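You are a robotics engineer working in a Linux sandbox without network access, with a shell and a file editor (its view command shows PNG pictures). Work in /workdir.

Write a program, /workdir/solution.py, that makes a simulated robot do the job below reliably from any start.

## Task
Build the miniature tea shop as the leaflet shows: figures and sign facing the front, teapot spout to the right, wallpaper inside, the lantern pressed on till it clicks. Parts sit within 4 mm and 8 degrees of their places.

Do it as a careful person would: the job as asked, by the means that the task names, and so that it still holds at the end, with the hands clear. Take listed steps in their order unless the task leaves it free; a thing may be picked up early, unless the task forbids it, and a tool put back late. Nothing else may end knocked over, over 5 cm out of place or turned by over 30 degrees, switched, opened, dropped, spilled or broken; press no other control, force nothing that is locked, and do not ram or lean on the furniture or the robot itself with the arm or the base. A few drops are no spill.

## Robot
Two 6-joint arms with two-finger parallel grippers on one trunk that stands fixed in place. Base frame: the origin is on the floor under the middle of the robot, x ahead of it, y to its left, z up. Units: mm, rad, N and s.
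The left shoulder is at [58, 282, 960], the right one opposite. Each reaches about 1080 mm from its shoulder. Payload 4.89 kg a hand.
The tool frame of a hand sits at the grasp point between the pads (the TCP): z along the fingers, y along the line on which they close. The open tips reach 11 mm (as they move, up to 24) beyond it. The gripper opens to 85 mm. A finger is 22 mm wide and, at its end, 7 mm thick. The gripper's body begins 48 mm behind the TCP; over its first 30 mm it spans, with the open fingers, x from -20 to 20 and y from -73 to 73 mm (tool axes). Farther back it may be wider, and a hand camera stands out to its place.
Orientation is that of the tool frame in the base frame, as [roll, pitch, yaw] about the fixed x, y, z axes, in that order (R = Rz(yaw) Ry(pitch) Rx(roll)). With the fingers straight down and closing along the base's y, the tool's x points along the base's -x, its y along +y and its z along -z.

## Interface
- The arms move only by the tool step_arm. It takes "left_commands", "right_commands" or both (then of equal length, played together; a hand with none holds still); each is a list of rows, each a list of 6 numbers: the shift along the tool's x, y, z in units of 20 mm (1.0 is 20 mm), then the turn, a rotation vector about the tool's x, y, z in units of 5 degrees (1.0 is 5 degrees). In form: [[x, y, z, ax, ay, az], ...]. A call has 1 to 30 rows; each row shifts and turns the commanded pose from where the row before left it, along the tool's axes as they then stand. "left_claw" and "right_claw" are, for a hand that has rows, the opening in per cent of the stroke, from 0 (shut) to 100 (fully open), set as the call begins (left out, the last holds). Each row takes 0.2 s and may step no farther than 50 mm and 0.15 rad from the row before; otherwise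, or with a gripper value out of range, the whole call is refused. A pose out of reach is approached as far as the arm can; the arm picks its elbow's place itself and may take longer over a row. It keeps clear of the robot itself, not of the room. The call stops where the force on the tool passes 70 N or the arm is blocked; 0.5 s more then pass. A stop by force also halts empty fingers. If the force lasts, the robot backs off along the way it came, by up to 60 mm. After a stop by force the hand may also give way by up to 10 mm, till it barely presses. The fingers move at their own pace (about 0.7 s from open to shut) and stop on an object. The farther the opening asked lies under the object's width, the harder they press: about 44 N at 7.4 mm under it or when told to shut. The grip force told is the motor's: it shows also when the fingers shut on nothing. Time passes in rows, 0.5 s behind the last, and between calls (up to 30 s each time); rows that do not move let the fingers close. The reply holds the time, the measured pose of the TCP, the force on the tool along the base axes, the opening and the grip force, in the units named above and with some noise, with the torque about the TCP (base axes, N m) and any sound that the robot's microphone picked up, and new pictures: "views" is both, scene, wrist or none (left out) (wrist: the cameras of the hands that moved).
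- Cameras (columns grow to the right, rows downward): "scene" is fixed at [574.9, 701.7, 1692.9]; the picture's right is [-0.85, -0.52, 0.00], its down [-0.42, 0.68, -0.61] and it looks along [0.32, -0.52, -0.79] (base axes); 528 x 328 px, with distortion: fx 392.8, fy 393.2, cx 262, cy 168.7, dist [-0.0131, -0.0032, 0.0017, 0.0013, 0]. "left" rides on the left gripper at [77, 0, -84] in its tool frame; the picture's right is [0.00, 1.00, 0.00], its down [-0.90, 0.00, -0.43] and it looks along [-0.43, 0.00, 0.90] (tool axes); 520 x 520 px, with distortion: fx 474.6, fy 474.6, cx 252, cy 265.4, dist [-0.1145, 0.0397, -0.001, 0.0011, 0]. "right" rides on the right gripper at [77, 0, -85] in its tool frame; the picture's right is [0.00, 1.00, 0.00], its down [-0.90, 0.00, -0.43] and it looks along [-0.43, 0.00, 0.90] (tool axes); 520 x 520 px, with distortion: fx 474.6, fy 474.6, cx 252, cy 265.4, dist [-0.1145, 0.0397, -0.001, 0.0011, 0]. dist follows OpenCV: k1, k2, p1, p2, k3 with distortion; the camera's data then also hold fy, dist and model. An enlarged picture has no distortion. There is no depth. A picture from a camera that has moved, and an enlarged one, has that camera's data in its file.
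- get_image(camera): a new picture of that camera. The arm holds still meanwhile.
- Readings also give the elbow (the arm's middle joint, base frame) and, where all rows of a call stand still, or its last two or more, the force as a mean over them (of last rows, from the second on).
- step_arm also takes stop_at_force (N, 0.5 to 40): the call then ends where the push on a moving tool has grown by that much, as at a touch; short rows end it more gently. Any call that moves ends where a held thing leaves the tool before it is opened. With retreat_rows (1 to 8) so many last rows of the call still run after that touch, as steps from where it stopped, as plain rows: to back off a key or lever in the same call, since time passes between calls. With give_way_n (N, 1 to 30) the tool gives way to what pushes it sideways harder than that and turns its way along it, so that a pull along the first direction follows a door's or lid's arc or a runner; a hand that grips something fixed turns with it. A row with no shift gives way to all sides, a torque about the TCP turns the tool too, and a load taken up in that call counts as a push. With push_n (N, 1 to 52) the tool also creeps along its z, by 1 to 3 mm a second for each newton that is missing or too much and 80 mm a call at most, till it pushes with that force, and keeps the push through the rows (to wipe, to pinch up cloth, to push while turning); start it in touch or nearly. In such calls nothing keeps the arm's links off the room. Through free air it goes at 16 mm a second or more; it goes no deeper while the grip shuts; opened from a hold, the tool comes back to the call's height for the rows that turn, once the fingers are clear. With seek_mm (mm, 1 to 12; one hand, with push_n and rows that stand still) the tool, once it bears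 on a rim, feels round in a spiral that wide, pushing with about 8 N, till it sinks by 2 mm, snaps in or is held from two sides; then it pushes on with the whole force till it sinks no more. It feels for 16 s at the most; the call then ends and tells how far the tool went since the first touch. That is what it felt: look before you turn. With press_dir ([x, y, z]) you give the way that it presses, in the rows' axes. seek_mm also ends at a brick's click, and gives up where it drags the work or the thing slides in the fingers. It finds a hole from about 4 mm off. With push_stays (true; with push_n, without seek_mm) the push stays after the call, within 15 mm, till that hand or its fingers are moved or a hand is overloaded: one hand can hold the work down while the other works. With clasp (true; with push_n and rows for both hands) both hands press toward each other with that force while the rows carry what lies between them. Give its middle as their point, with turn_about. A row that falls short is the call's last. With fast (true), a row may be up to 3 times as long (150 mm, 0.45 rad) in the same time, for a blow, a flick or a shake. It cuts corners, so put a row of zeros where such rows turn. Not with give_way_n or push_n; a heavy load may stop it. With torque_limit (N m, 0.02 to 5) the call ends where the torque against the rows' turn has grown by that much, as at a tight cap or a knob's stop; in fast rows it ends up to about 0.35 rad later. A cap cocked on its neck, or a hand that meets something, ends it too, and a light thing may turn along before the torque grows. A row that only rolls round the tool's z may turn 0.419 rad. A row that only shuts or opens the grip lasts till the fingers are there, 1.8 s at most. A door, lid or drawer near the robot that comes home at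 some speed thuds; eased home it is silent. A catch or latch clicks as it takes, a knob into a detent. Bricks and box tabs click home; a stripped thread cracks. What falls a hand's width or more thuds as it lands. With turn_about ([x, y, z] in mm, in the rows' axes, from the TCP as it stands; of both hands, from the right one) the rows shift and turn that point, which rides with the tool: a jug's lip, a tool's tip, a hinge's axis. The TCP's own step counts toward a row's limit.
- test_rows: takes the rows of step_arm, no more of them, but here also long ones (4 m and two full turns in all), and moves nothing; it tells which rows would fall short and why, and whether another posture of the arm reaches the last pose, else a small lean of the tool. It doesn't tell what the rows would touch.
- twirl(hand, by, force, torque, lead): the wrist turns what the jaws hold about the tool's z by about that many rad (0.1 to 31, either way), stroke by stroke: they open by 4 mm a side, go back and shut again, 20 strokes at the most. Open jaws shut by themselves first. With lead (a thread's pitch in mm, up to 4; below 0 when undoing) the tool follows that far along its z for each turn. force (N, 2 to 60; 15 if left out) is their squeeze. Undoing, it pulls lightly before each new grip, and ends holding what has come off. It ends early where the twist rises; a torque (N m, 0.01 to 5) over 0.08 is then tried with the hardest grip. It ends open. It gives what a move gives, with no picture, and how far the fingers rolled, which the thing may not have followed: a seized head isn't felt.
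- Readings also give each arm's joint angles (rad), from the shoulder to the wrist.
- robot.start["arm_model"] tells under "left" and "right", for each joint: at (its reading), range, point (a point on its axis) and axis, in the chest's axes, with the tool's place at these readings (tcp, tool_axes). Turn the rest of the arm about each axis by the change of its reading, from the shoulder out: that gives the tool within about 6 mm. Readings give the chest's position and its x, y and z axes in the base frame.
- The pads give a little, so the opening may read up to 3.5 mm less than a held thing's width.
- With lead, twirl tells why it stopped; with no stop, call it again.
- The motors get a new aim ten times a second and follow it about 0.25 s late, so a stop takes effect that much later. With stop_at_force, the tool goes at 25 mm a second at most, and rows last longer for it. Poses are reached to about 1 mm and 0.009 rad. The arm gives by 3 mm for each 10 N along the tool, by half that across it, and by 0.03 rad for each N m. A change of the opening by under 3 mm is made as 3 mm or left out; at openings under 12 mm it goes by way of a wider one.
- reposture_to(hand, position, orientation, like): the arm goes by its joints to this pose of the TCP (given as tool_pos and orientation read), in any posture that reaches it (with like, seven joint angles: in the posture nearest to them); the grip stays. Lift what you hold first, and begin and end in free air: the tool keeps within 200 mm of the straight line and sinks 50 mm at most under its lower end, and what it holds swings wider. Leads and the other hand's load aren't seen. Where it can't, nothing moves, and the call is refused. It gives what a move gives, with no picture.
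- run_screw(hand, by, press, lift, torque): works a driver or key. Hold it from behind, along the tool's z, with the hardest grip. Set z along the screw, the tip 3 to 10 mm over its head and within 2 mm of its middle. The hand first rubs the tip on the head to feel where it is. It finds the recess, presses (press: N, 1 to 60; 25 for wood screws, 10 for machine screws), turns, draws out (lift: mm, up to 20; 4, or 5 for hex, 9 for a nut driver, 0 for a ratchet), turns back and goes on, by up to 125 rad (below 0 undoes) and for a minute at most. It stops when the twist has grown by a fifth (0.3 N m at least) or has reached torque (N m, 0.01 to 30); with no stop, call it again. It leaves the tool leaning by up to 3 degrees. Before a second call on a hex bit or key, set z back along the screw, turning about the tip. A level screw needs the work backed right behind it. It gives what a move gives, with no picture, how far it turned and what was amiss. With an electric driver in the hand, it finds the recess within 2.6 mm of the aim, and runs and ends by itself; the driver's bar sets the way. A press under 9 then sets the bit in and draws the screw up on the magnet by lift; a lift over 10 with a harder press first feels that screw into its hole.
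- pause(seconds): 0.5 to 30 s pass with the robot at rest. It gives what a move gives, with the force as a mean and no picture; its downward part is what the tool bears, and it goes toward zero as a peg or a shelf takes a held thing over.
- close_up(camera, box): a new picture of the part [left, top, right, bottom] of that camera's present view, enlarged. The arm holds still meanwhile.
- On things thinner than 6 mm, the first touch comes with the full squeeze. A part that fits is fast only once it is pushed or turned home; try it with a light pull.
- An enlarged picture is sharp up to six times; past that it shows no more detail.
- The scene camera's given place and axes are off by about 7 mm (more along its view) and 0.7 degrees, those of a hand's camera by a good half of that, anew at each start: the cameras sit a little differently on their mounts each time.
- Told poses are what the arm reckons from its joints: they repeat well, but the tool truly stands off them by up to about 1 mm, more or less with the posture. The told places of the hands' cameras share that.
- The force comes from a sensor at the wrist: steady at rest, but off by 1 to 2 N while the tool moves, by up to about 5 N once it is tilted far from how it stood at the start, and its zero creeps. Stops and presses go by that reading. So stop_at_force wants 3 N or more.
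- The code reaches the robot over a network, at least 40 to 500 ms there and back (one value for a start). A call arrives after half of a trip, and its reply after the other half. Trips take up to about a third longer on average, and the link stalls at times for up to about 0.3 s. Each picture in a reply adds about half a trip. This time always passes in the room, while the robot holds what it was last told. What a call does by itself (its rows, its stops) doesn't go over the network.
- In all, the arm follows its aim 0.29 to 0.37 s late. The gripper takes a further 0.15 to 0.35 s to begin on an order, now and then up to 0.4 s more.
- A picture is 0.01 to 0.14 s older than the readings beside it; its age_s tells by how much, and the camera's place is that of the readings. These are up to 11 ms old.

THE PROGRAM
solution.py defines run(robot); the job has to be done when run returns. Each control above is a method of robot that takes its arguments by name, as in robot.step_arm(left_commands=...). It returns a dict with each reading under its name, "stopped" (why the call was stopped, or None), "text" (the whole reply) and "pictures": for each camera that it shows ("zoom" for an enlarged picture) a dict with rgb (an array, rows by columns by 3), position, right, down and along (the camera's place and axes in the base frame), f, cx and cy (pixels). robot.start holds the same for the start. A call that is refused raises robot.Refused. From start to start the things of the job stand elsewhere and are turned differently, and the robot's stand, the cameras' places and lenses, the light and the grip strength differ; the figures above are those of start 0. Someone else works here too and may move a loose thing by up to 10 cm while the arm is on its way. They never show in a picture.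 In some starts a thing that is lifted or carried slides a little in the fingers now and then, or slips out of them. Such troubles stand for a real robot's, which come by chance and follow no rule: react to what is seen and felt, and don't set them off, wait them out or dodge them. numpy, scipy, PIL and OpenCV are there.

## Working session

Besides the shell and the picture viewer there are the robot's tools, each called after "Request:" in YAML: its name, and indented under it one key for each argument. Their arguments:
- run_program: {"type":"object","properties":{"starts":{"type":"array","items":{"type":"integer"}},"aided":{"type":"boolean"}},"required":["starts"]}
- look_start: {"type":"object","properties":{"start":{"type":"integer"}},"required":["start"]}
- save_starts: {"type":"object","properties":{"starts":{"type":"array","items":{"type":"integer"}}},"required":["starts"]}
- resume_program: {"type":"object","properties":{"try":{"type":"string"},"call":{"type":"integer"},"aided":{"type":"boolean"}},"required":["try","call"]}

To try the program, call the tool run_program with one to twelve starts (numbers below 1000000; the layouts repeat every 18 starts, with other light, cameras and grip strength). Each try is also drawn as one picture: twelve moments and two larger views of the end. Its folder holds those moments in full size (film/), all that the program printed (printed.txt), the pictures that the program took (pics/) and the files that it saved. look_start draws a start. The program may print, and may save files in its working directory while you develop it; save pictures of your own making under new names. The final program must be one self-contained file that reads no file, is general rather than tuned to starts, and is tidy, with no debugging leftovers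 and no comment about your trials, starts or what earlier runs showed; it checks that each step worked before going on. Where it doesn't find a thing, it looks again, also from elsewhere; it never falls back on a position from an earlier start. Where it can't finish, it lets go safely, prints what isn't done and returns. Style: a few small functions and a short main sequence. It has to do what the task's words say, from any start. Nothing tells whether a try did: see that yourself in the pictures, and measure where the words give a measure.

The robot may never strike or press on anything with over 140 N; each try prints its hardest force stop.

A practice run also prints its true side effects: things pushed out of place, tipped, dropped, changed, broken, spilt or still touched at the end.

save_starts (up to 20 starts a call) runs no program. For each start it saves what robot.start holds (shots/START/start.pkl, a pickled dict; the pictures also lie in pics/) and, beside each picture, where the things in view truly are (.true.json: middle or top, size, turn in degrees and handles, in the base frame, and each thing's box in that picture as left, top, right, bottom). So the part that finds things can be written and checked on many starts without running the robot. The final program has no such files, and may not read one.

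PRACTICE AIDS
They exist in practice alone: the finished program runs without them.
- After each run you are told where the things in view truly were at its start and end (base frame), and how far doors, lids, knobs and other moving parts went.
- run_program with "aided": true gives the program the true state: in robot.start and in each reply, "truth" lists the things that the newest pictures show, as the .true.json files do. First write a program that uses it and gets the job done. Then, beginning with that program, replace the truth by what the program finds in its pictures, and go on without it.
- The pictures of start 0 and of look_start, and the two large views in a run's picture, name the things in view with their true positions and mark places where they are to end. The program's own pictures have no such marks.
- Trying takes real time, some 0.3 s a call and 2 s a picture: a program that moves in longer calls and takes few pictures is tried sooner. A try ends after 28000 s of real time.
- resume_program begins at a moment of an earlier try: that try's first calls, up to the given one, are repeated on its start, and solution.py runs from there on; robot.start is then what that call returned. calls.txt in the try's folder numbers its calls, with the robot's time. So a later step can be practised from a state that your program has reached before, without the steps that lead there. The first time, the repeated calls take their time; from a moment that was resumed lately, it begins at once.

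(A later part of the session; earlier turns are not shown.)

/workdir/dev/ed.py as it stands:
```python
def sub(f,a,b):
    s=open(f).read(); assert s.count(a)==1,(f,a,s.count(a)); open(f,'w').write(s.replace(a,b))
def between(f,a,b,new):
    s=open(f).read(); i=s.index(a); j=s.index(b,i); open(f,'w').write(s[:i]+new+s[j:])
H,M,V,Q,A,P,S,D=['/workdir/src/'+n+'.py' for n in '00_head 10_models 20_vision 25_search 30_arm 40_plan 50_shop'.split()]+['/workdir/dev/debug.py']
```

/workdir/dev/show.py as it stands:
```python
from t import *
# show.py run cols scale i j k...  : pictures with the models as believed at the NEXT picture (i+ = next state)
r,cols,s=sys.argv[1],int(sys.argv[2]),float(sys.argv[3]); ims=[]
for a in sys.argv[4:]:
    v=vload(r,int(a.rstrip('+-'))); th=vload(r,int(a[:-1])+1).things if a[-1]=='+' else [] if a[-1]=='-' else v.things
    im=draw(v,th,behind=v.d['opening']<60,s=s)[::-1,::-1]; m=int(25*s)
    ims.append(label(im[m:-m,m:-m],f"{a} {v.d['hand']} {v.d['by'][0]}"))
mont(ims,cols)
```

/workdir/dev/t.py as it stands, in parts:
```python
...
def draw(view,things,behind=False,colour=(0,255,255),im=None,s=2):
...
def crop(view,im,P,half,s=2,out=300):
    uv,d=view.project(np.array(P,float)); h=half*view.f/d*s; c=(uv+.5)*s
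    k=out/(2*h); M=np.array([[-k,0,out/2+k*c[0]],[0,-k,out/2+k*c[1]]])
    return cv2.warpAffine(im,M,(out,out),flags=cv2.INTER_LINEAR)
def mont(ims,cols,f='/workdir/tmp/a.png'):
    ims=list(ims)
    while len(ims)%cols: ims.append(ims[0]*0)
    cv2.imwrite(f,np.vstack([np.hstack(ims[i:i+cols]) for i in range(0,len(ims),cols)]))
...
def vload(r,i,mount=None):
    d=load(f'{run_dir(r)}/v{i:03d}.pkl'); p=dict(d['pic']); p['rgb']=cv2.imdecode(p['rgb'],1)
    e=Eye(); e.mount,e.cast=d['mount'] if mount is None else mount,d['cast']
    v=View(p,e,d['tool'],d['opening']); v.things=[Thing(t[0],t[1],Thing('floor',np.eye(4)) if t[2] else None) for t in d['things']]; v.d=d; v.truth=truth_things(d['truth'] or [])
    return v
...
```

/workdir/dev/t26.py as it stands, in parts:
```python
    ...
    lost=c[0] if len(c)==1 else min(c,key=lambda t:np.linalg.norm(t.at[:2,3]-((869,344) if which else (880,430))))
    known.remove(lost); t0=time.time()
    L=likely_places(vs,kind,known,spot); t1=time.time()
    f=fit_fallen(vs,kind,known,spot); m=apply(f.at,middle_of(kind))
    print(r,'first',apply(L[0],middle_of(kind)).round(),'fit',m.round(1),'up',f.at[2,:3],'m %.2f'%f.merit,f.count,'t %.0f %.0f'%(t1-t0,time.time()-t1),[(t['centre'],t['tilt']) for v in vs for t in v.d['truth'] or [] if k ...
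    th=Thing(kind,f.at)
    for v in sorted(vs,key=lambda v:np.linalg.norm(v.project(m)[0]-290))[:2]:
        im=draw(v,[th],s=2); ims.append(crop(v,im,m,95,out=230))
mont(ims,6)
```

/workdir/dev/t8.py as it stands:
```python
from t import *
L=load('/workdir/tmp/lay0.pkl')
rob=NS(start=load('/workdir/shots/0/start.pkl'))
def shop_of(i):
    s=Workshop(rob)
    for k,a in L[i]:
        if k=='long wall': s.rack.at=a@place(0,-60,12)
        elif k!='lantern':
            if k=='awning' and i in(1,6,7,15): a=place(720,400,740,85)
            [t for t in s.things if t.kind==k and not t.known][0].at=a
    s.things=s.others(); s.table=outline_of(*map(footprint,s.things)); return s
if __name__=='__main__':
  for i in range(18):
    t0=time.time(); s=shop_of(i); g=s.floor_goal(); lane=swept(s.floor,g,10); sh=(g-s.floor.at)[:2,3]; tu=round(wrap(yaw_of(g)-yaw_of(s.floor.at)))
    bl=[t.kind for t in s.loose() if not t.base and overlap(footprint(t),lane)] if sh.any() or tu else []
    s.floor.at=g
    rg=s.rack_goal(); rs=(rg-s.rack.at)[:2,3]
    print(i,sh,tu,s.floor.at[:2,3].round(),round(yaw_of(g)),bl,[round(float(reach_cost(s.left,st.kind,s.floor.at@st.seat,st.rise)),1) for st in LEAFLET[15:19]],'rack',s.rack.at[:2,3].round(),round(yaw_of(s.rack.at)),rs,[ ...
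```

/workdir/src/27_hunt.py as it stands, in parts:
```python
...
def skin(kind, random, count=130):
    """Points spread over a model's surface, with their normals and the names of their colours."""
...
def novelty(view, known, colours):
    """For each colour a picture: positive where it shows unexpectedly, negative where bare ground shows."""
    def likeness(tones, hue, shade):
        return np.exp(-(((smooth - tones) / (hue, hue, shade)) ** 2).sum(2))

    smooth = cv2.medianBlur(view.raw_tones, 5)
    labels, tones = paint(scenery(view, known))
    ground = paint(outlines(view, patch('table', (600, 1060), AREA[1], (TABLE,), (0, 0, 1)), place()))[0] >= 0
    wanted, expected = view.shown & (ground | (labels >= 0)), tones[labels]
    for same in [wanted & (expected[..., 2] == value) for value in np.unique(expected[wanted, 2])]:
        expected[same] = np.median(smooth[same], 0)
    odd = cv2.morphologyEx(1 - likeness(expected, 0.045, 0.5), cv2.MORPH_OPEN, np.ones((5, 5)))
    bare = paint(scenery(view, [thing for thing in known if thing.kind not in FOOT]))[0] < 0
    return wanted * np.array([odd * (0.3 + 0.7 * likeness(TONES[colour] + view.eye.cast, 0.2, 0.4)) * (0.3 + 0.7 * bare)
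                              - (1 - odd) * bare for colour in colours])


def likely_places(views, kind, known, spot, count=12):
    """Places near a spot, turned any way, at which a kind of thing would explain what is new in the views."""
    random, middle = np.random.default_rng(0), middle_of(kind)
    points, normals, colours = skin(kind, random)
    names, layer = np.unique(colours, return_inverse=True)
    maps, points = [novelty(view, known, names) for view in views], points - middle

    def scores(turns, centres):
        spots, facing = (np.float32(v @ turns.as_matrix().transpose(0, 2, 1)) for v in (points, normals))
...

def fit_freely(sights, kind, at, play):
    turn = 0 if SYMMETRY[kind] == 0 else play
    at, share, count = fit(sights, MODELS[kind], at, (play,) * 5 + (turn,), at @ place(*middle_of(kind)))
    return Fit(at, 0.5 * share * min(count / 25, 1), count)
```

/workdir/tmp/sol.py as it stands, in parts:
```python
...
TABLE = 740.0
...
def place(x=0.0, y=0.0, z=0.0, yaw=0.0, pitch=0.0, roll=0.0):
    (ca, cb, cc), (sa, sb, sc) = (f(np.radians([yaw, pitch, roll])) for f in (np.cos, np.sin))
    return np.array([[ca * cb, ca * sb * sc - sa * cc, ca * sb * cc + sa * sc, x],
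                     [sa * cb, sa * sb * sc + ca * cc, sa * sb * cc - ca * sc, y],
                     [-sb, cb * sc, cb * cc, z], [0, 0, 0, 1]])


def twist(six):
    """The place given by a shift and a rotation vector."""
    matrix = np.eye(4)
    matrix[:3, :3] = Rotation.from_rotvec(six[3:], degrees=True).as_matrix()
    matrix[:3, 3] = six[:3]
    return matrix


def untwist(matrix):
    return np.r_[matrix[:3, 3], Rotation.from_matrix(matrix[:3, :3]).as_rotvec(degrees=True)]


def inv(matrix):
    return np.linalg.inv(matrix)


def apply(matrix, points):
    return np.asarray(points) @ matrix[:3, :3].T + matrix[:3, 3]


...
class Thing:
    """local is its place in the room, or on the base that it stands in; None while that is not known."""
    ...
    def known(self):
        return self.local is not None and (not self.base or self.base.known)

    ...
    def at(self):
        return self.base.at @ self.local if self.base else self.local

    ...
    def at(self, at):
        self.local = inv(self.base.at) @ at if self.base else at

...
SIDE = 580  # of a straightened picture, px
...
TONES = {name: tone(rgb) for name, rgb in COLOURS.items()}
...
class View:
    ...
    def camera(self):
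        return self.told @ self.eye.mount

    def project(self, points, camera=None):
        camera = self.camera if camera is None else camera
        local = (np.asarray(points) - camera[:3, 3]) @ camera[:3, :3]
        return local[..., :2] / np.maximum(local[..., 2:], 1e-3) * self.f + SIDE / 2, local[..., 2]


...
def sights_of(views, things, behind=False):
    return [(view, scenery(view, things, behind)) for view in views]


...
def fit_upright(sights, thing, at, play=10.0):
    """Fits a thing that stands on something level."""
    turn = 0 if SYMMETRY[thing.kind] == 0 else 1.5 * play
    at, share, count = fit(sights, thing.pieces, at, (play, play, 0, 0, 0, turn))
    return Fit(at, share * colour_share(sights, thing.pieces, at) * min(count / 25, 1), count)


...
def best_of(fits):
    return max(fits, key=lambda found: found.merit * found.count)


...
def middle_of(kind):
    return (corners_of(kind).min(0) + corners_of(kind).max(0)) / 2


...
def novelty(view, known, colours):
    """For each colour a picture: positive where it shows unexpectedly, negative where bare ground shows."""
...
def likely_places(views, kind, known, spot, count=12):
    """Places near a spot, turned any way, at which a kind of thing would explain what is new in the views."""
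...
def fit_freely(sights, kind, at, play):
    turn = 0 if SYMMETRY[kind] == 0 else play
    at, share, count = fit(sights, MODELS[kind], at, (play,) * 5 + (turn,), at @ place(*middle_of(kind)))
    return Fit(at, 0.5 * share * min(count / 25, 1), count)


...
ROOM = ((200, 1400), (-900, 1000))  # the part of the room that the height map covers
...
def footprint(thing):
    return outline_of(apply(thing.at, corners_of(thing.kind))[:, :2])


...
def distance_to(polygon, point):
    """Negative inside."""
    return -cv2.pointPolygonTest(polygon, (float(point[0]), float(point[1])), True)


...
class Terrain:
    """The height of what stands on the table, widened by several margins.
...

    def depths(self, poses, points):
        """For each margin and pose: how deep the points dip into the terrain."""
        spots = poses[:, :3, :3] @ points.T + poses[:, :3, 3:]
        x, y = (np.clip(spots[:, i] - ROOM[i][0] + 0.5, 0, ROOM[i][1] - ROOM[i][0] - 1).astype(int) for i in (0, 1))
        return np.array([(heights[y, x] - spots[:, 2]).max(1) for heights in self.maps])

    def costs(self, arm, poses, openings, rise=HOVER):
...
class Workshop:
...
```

View /workdir/tmp/a.png

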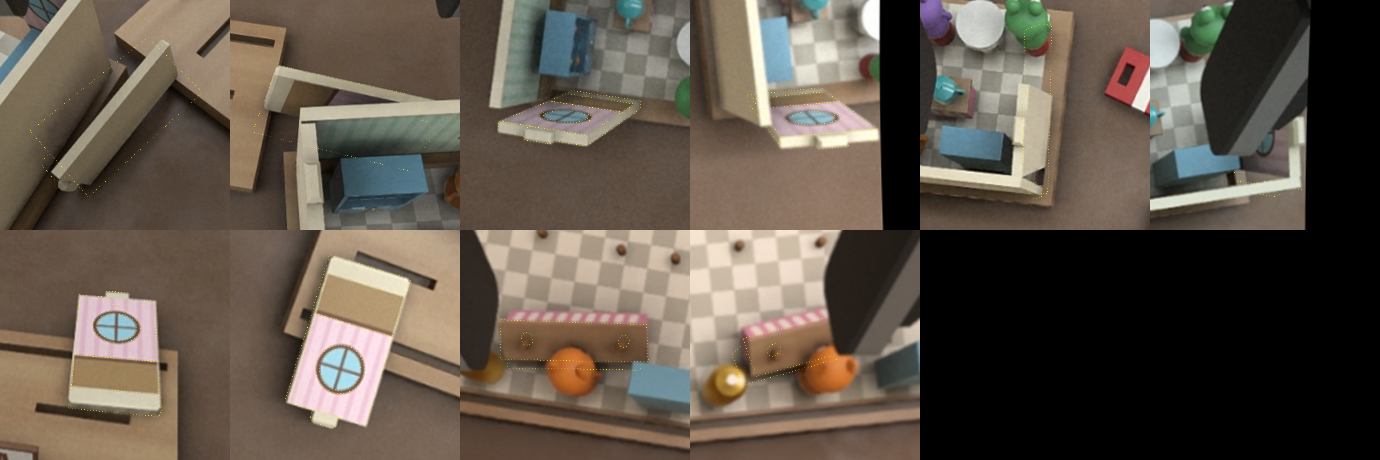

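```bash
cd /workdir/dev; python - <<'EOF'
from ed import *
sub('/workdir/dev/t26.py',"    known.remove(lost); t0=time.time()\n","""    known.remove(lost); t0=time.time()
    for slab in known[:2]:
        riders=[t for t in known[2:] if distance_to(footprint(slab),t.at[:2,3])<0 and t.at[2,3]>745]
        f=fit_upright(sights_of(vs,[t for t in known if t is not slab]),slab,slab.at,6); print(slab.kind,'%.2f'%f.merit,untwist(inv(slab.at)@f.at),end=' ')
        for t in riders: t.at=f.at@inv(slab.at)@t.at
        slab.at=f.at
""")
EOF
python t26.py 0 2; python show.py 022 4 0.7 2 3 4 5
```

```text
floor 0.23 [0.   0.07 0.   0.   0.   0.06] rack 0.57 [0.08 0.05 0.   0.   0.   0.  ] 022 first [835. 209. 774.] fit [820.6 220.5 784.5] up [ 0.23  0.96 -0.16] m 0.10 167 t 3 4 []
floor 0.53 [0.12 0.22 0.   0.   0.   0.09] rack 0.77 [0.1  0.07 0.   0.   0.   0.08] 021_start73 first [804.  78. 843.] fit [771.1  93.  859.8] up [-0.85  0.37  0.38] m 0.13 48 t 4 5 []
```

View /workdir/tmp/a.png

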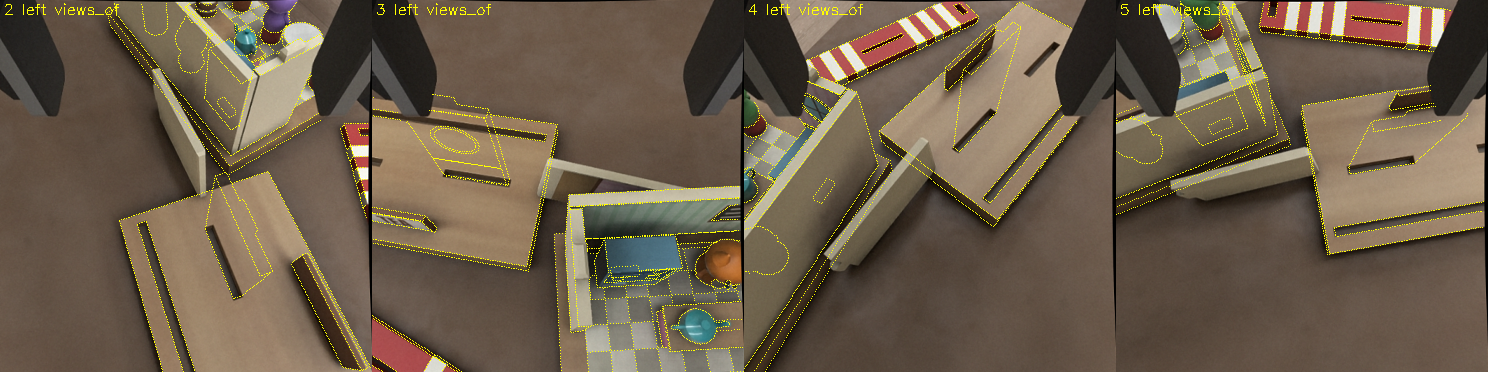

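```bash
cd /workdir/dev; cat > t29.py <<'EOF'
from t import *
vs=[vload('022',i) for i in range(2,6)]; known=list(vs[0].things); kind='short wall'
lost=min([t for t in known if t.kind==kind],key=lambda t:np.linalg.norm(t.at[:2,3]-(869,344))); known.remove(lost)
L=likely_places(vs,kind,known,(837,248),30); S=sights_of(vs,known)
for at in L[:30:3]:
    f=fit_freely(S,kind,at,8); print(apply(at,middle_of(kind)).round(),at[2,:3],'->',f.at[2,:3],'%.2f'%f.merit,f.count)
ims=[]
for v in vs:
    n=novelty(v,known,['beige'])[0]; im=np.dstack([(-n).clip(0)*120,n.clip(0)*255,n.clip(0)*255]).astype(np.uint8)
    ims.append(cv2.resize(draw(v,[Thing(kind,L[0])],im=im,s=1,colour=(0,0,255))[::-1,::-1],(380,380),interpolation=cv2.INTER_AREA))
mont(ims,4)
EOF
python t29.py
```

```text
[835. 211. 778.] [-0.25  0.97  0.07] -> [-0.21  0.98  0.02] 0.08 129
[834. 211. 777.] [-0.28  0.96  0.04] -> [-0.2   0.98  0.02] 0.08 134
[831. 217. 773.] [-0.18  0.98 -0.07] -> [-0.2   0.97 -0.13] 0.04 60
[830. 216. 772.] [-0.15  0.99 -0.06] -> [-0.15  0.98 -0.14] 0.04 62
[835. 212. 785.] [-0.36  0.92  0.17] -> [-0.37  0.93  0.07] 0.08 124
[835. 212. 786.] [-0.41  0.9   0.14] -> [-0.39  0.92  0.11] 0.08 132
[835. 211. 784.] [-0.26  0.95  0.17] -> [-0.31  0.95  0.06] 0.08 122
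[832. 206. 773.] [-0.07  1.    0.  ] -> [0.   0.99 0.12] 0.08 127
[836. 209. 787.] [-0.45  0.89  0.02] -> [-0.37  0.93  0.02] 0.08 133
[831. 214. 766.] [-0.46  0.88 -0.14] -> [-0.43  0.89 -0.17] 0.03 44
```

View /workdir/tmp/a.png

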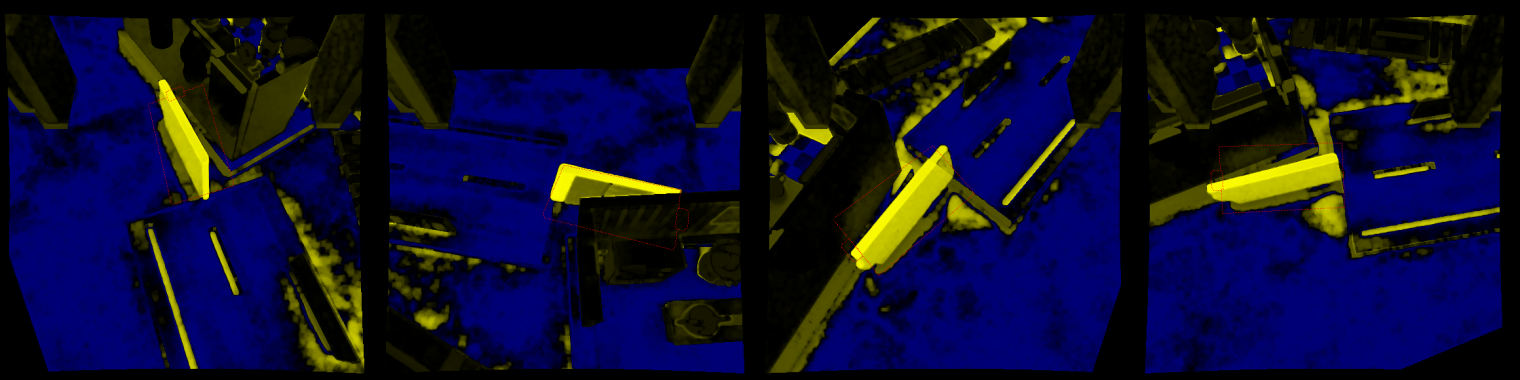

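```bash
cd /workdir/dev; python - <<'EOF'
from ed import *
U='/workdir/src/27_hunt.py'
sub(U,'''    return wanted * np.array([odd * (0.3 + 0.7 * likeness(TONES[colour] + view.eye.cast, 0.2, 0.4)) * (0.3 + 0.7 * bare)
                              - (1 - odd) * bare for colour in colours])''',
'''    return wanted * np.array([odd * likeness(TONES[colour] + view.eye.cast, 0.25, 0.5) * (0.4 + 0.6 * bare)
                              - 1.5 * (1 - odd) * bare for colour in colours])''')
between(U,'def likely_places(','def fit_freely(','''def likely_places(views, kind, known, spot):
    """Places near a spot, turned any way, at which a kind of thing would explain what is new in the views."""
    random, middle, terrain = np.random.default_rng(0), middle_of(kind), Terrain(known)
    points, normals, colours = skin(kind, random)
    names, layer = np.unique(colours, return_inverse=True)
    maps, points = [novelty(view, known, names) for view in views], points - middle

    def scores(turns, centres):
        spots, facing = (np.float32(v @ turns.as_matrix().transpose(0, 2, 1)) for v in (points, normals))
        centres[:, 2] = np.maximum(centres[:, 2], TABLE - spots[..., 2].min(1))
        spots += centres[:, None]
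        total = -((terrain.heights(spots)[0] - spots[..., 2]) / 12).clip(0, 1).sum(1)
        for view, evidence in zip(views, maps):
            toward = view.camera[:3, 3] - centres
            weights = (facing @ np.float32(toward / np.linalg.norm(toward, axis=1)[:, None])[..., None])[..., 0]
            u, v = view.project(spots)[0].clip(0, SIDE - 1).astype(int).transpose(2, 0, 1)
            total += (evidence[layer, v, u] * weights.clip(0)).sum(1)
        return total

    turns = Rotation.random(30000, random)
    centres = random.uniform((-150, -150, -60), (150, 150, 160), (30000, 3)) + (*spot[:2], TABLE)
    best = np.argsort(-scores(turns, centres))
    for spread in np.geomspace(25, 1.5, 14):
        top = np.abs(turns[best].as_matrix()[:, 2]).argmax(1)
        best = np.concatenate([best[top == axis][:int(6 + 4 * spread)] for axis in range(3)])
        changes = random.normal(0, spread, (len(best), 40, 6)) * random.uniform(0.2, 1, (len(best), 40, 1))
        changes[:, 0] = 0
        parents, changes = np.repeat(best, 40), changes.reshape(-1, 6)
        turns = Rotation.from_rotvec(1.5 * changes[:, 3:], degrees=True) * turns[parents]
        centres = centres[parents] + changes[:, :3]
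        merits = scores(turns, centres).reshape(-1, 40)
        best = (merits.argmax(1) + 40 * np.arange(len(merits)))[np.argsort(-merits.max(1))]
    return [twist(np.r_[centres[i], turns[i].as_rotvec(degrees=True)]) @ place(*-middle) for i in best]


def fit_fallen(views, kind, known, spot):
    """The best fit near a spot for a thing that may lie or lean in any way."""
    sights, middle, starts = sights_of(views, known), place(*middle_of(kind)), []
    for at in likely_places(views, kind, known, spot):
        for flip in (place(), place(yaw=180), place(pitch=180), place(roll=180)):
            start = at @ middle @ flip
            if len(starts) < 32 and all(np.linalg.norm(untwist(inv(other) @ start)) > 10 for other in starts):
                starts.append(start)
    return best_of(fit_freely(sights, kind, start @ inv(middle), 8) for start in starts)


''')
sub(P,'''    def depths(self, poses, points):
        """For each margin and pose: how deep the points dip into the terrain."""
        spots = poses[:, :3, :3] @ points.T + poses[:, :3, 3:]
        x, y = (np.clip(spots[:, i] - ROOM[i][0] + 0.5, 0, ROOM[i][1] - ROOM[i][0] - 1).astype(int) for i in (0, 1))
        return np.array([(heights[y, x] - spots[:, 2]).max(1) for heights in self.maps])
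''','''    def heights(self, spots):
        x, y = (np.clip(spots[..., i] - low + 0.5, 0, high - low - 1).astype(int) for i, (low, high) in enumerate(ROOM))
        return np.array([heights[y, x] for heights in self.maps])

    def depths(self, poses, points):
        """For each margin and pose: how deep the points dip into the terrain."""
        spots = points @ poses[:, :3, :3].transpose(0, 2, 1) + poses[:, None, :3, 3]
        return (self.heights(spots) - spots[..., 2]).max(2)
''')
EOF
sed -i 's/(837,248),30)/(837,248))/' t29.py; python t26.py
```

```text
floor 0.23 [0.   0.07 0.   0.   0.   0.06] rack 0.57 [0.08 0.05 0.   0.   0.   0.  ] 022 first [840. 208. 786.] fit [840.9 209.  783.9] up [-0.98  0.   -0.18] m 0.28 590 t 4 5 []
floor 0.41 [ 0.08 -0.06  0.    0.    0.   -0.03] rack 0.73 [0.15 0.39 0.   0.   0.   0.07] 021_start82 first [929.  60. 855.] fit [932.2  53.7 826.6] up [-0.12 -0.14  0.98] m 0.36 445 t 4 5 []
floor 0.53 [0.12 0.22 0.   0.   0.   0.09] rack 0.77 [0.1  0.07 0.   0.   0.   0.08] 021_start73 first [768.  91. 832.] fit [790.3  91.4 850.1] up [0.02 0.25 0.97] m 0.21 63 t 4 5 []
floor 0.45 [0.07 0.05 0.   0.   0.   0.05] rack 0.56 [ 0.27  0.07  0.    0.    0.   -0.01] 021_start76 first [938. 313. 767.] fit [937.7 312.1 765.7] up [-0. -1.  0.] m 0.36 741 t 4 5 [([938.0, 313.0, 766.0], 90)]
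floor 0.57 [-0.5  -0.01  0.    0.    0.    0.05] rack 0.68 [ 0.2  -0.01  0.    0.    0.   -0.05] 021_start77 first [760.  33. 784.] fit [770.8  42.9 783.1] up [-0.04  0.1   0.99] m 0.23 132 t 4 5 [([765.0, 43.0, 787.0], 36)]
```

View /workdir/tmp/a.png

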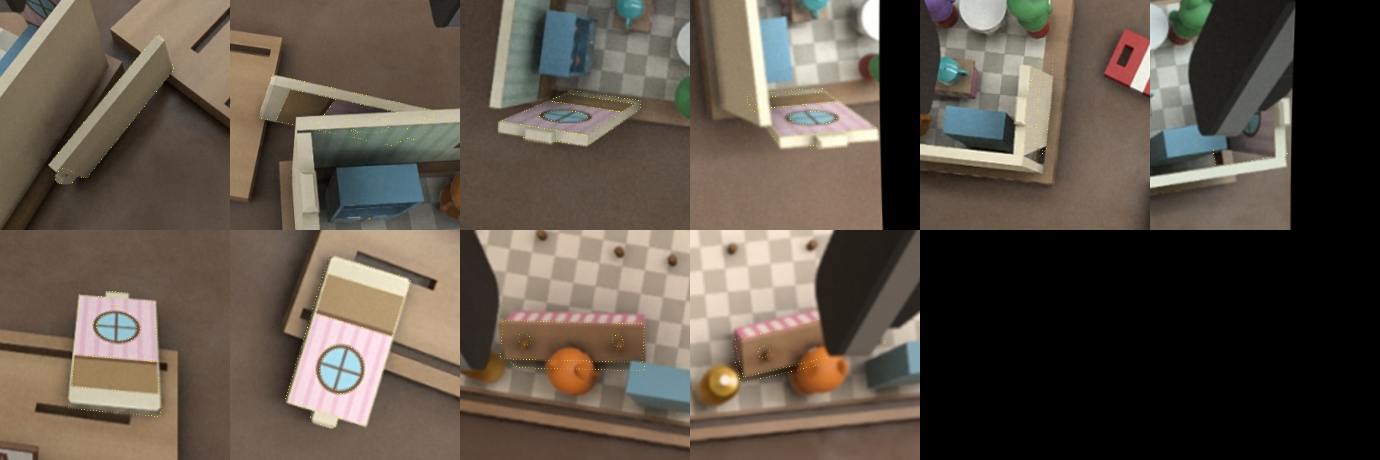

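```bash
cd /workdir
cp -r src src_c5; sed -n 650,652p runs/021_start76/calls.txt | cut -c1-300; grep -h -A12 "install counter" runs/021_start7[29]/log.txt runs/021_start8[49]/log.txt | grep "claw" | cut -c1-200; grep -h -B3 "did not close" runs/021*/log.txt | cut -c1-220; cat dev/dry.py
```

```text
650 1667.4 s step_arm
651 1669.9 s step_arm
652 1675.8 s step_arm
[212|592]     ~ right {'right_claw': 0.0} pos [1028.9, -206.8, 801.0] F [-1.3, -1.3, 1.8] T [0.14, -0.14, 0.04] open 0.0 
[241|681]     ~ right {'right_claw': 0.0} pos [1036.0, -203.1, 799.8] F [-1.0, -0.9, -0.9] T [0.08, -0.15, 0.02] open 8.0 
[259|690]     ~ right {'right_claw': 0.0} pos [977.3, -295.8, 781.3] F [0.1, -1.6, 0.0] T [0.23, 0.02, 0.02] open 32.1 
[212|575]     ~ right {'right_claw': 0.0} pos [968.5, -184.8, 781.4] F [0.5, -0.3, -1.0] T [0.07, 0.05, 0.05] open 32.0 
[187|505]     ~ right {'right_claw': 0.0} pos [947.4, -167.4, 781.8] F [2.3, -0.1, 1.5] T [-0.01, 0.26, 0.13] open 32.0 
[206|583]     pic v054 right seize
[206|583]     refit counter(1047.1,-240.2,740.0,111.3) m0.47 d[ 1.4 -0.6 -0.1]
[212|592]     ~ right {'right_claw': 0.0} pos [1028.9, -206.8, 801.0] F [-1.3, -1.3, 1.8] T [0.14, -0.14, 0.04] open 0.0 
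[215|597]   !! TROUBLE the fingers did not close on the counter
--
[334|991]     pic v093 left seize
[334|991]     refit counter(866.3,509.2,740.0,12.1) m0.21 d[ 3.4  1.3 -0.2]
[339|1001]     ~ left {'left_claw': 0.0} pos [828.8, 501.0, 796.6] F [0.3, 1.2, -0.4] T [-0.17, 0.05, 0.0] open 0.0 
[342|1006]   !! TROUBLE the fingers did not close on the counter
--
[361|1073]     pic v100 left seize
[361|1073]     refit counter(865.8,509.0,740.0,12.1) m0.18 d[ 2.6  1.3 -0.1]
[365|1081]     ~ left {'left_claw': 0.0} pos [828.4, 501.1, 796.6] F [0.4, 0.4, -0.1] T [-0.04, 0.07, 0.0] open 0.0 
[368|1086]   !! TROUBLE the fingers did not close on the counter
--
[387|1152]     pic v107 left seize
[387|1152]     refit counter(866.0,509.1,740.0,12.1) m0.17 d[ 3.   1.5 -0.1]
[392|1162]     ~ left {'left_claw': 0.0} pos [828.8, 500.8, 796.9] F [0.2, 0.5, 0.0] T [-0.06, 0.05, -0.01] open 0.0 
[395|1167]   !! TROUBLE the fingers did not close on the counter
--
[414|1234]     pic v114 left seize
[414|1234]     refit counter(865.8,509.2,740.0,12.2) m0.20 d[ 2.6  1.4 -0.1]
[420|1244]     ~ left {'left_claw': 0.0} pos [829.6, 501.0, 796.8] F [0.5, 1.0, 0.1] T [-0.13, 0.08, 0.01] open 0.0 
[423|1250]   !! TROUBLE the fingers did not close on the counter
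from t import *
import t8
def rand_shop(seed):
    r=np.random.default_rng(seed); s=Workshop(t8.rob)
    def put(t,f,gap):
        for _ in range(3000):
            t.local=f()
            if np.linalg.norm(s.right.base-t.at[:2,3])>1030 and t.kind not in('floor','rack','awning'): continue
            if not any(overlap(outline_of(footprint(t),margin=gap),footprint(o)) for o in s.others(t) if not o.base): return
        raise Trouble('layout')
    put(s.floor,lambda:place(r.uniform(790,925),r.uniform(-45,160),762,-90+r.uniform(-5,5) if r.random()<.5 else r.uniform(-180,180)),0)
    put(s.rack,lambda:place(r.uniform(845,1000),r.uniform(265,515),762,r.uniform(-115,-68)),18)
    for t in s.things[2:]:
        if t.kind=='awning': put(t,lambda:place(r.uniform(660,760),r.uniform(330,540),740,90+r.uniform(-25,25)),20)
    for t in s.things[2:]:
        if not t.known:
            fig=t.kind in('cat','frog','rabbit')
            put(t,lambda:place(r.uniform(645,800 if fig else 1085),r.uniform(-530,130),740,r.uniform(-180,180)),28)
    s.table=outline_of(*map(footprint,s.things)); return s
def dry(s):
    log=[]
    def carry(thing,plan,step=None):
        sup=step and s.support(step); g=Rotation.from_matrix((plan.grip@DOWN)[:3,:3]).as_euler('xyz',degrees=True)
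        if not step: log.append('r:'+thing.kind[:4])
        elif step.kind in SUNK or step is AWNING or plan.cost>2.5: log.append(f'{thing.kind[:2]}{plan.arm.name[0].upper()}{-g[1]:.0f}'+(f'c{plan.cost:.1f}' if plan.cost>2.5 else ''))
        if step and step.kind in SUNK:
            o=s.partner(plan.arm); at=raised(plan.goal,step.engage+22); mid=apply(at,corners_of(thing.kind).mean(0)/2); T=Terrain(s.others())
            n=[y for y in(-45,-10,-80) if viewpoint(o,mid,400,near([y*o.side],20),(35,28,42),T) is not None]
            if len(n)<3: log.append(f'aside{n}')
        thing.local,thing.base=(inv(sup.at)@plan.goal if step else plan.goal),sup
    def slide(slab,handle,goal):
        if footprint_shift(slab,goal)<8: return
        lane=swept(slab,goal,10)
        for thing in s.loose():
            if not thing.base and overlap(footprint(thing),lane): carry(thing,s.relay_plan(thing,keep_off=[lane]))
        if not best_plan(s.arms,handle,goal@inv(slab.at)@handle.at,Terrain(s.others()),Terrain([])): raise Trouble('no grip to draw '+slab.kind)
        log.append(f'{slab.kind}{(goal-slab.at)[:2,3].round().astype(int)}{wrap(yaw_of(goal)-yaw_of(slab.at)):.0f}'); slab.at=goal
    s.carry,s.slide=carry,slide; s.study=lambda t:None; s.survey=s.press_lantern=s.take_stock=lambda:None
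    s.attempt=lambda f,*a: f(*a) if not(a and isinstance(a[0],Step) and not s.loose(a[0].kind)) else None
    log.append(f'F{s.floor.at[0,3]:.0f},{s.floor.at[1,3]:.0f},{yaw_of(s.floor.at):.0f}')
    try: build(s)
    except Trouble as e: log.append('!!!! '+str(e))
    return ' '.join(log)
if __name__=='__main__':
    for i in range(int(sys.argv[1]),int(sys.argv[2])):
        t0=time.time()
        try: s=t8.shop_of(i) if i<18 else rand_shop(i)
        except Trouble: continue
        print(i,dry(s),f'{time.time()-t0:.0f}s',flush=True)
```

```bash
cd /workdir/dev; grep -E "counter" ../runs/021_start72/log.txt | cut -c1-170 | sed -n 2,14p; python - <<'EOF'
from t import *
ims=[]
for r,i in (('021_start72',54),('021_start72',61),('021_start73',58),('021_start73',59),('021_start84',50)):
    v=vload(r,i); c=[t for t in v.things if t.kind=='counter'][0]; print(r,i,v.d['by'][0],[(t['centre'],t['yaw']) for t in v.d['truth'] or [] if 'counter' in t['name']],c.at[:2,3])
    ims.append(crop(v,draw(v,[c]),c.at[:3,3]+(0,0,25),85,out=310))
mont(ims,5)
EOF
```

```text
[202|566] install counter
[202|566]  relay_plan counter(1047.1,-241.7,740.0,111.4) counter = Plan(7.4 right w8 yaw90 tilt-28 x38 ->(675.1,-198.1,740.0,135.0))
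[202|566]  seize counter(1047.1,-241.7,740.0,111.4) Plan(7.4 right w8 yaw90 tilt-28 x38 ->(675.1,-198.1,740.0,135.0))
[206|583]     refit counter(1047.1,-240.2,740.0,111.3) m0.47 d[ 1.4 -0.6 -0.1]
[215|597]   !! TROUBLE the fingers did not close on the counter
[233|652]    refit counter(1051.1,-239.5,740.0,106.8) m0.62 d[-0.8 -4.  -4.5]
[233|652] install counter
[233|652]  relay_plan counter(1051.1,-239.5,740.0,106.8) counter = Plan(7.5 right w8 yaw100 tilt-28 x37 ->(675.1,-198.1,740.0,135.0))
[233|652]  seize counter(1051.1,-239.5,740.0,106.8) Plan(7.5 right w8 yaw100 tilt-28 x37 ->(675.1,-198.1,740.0,135.0))
[237|673]     refit counter(1051.3,-238.1,740.0,106.7) m0.65 d[ 1.3 -0.5 -0.1]
[251|703]    lowered counter True [-0.2  0.4  0.1 -0.1  0.1 -0.1]
[254|708]  study counter(675.1,-198.1,740.0,135.0)
[260|723]     way counter m0.60 [ 0.2  0.8 -0.1] 3
021_start72 54 seize [([1048.0, -241.0, 760.0], 111.0)] [1047.07 -241.67]
021_start72 61 seize [([1052.0, -239.0, 760.0], 107.0)] [1051.12 -239.46]
021_start73 58 overview [([795.0, -392.0, 760.0], 83.0)] [ 788.92 -408.76]
021_start73 59 overview [([795.0, -392.0, 760.0], 83.0)] [ 788.92 -408.76]
021_start84 50 views_of [([973.0, -154.0, 760.0], -99.0)] [ 973.53 -153.73]
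```

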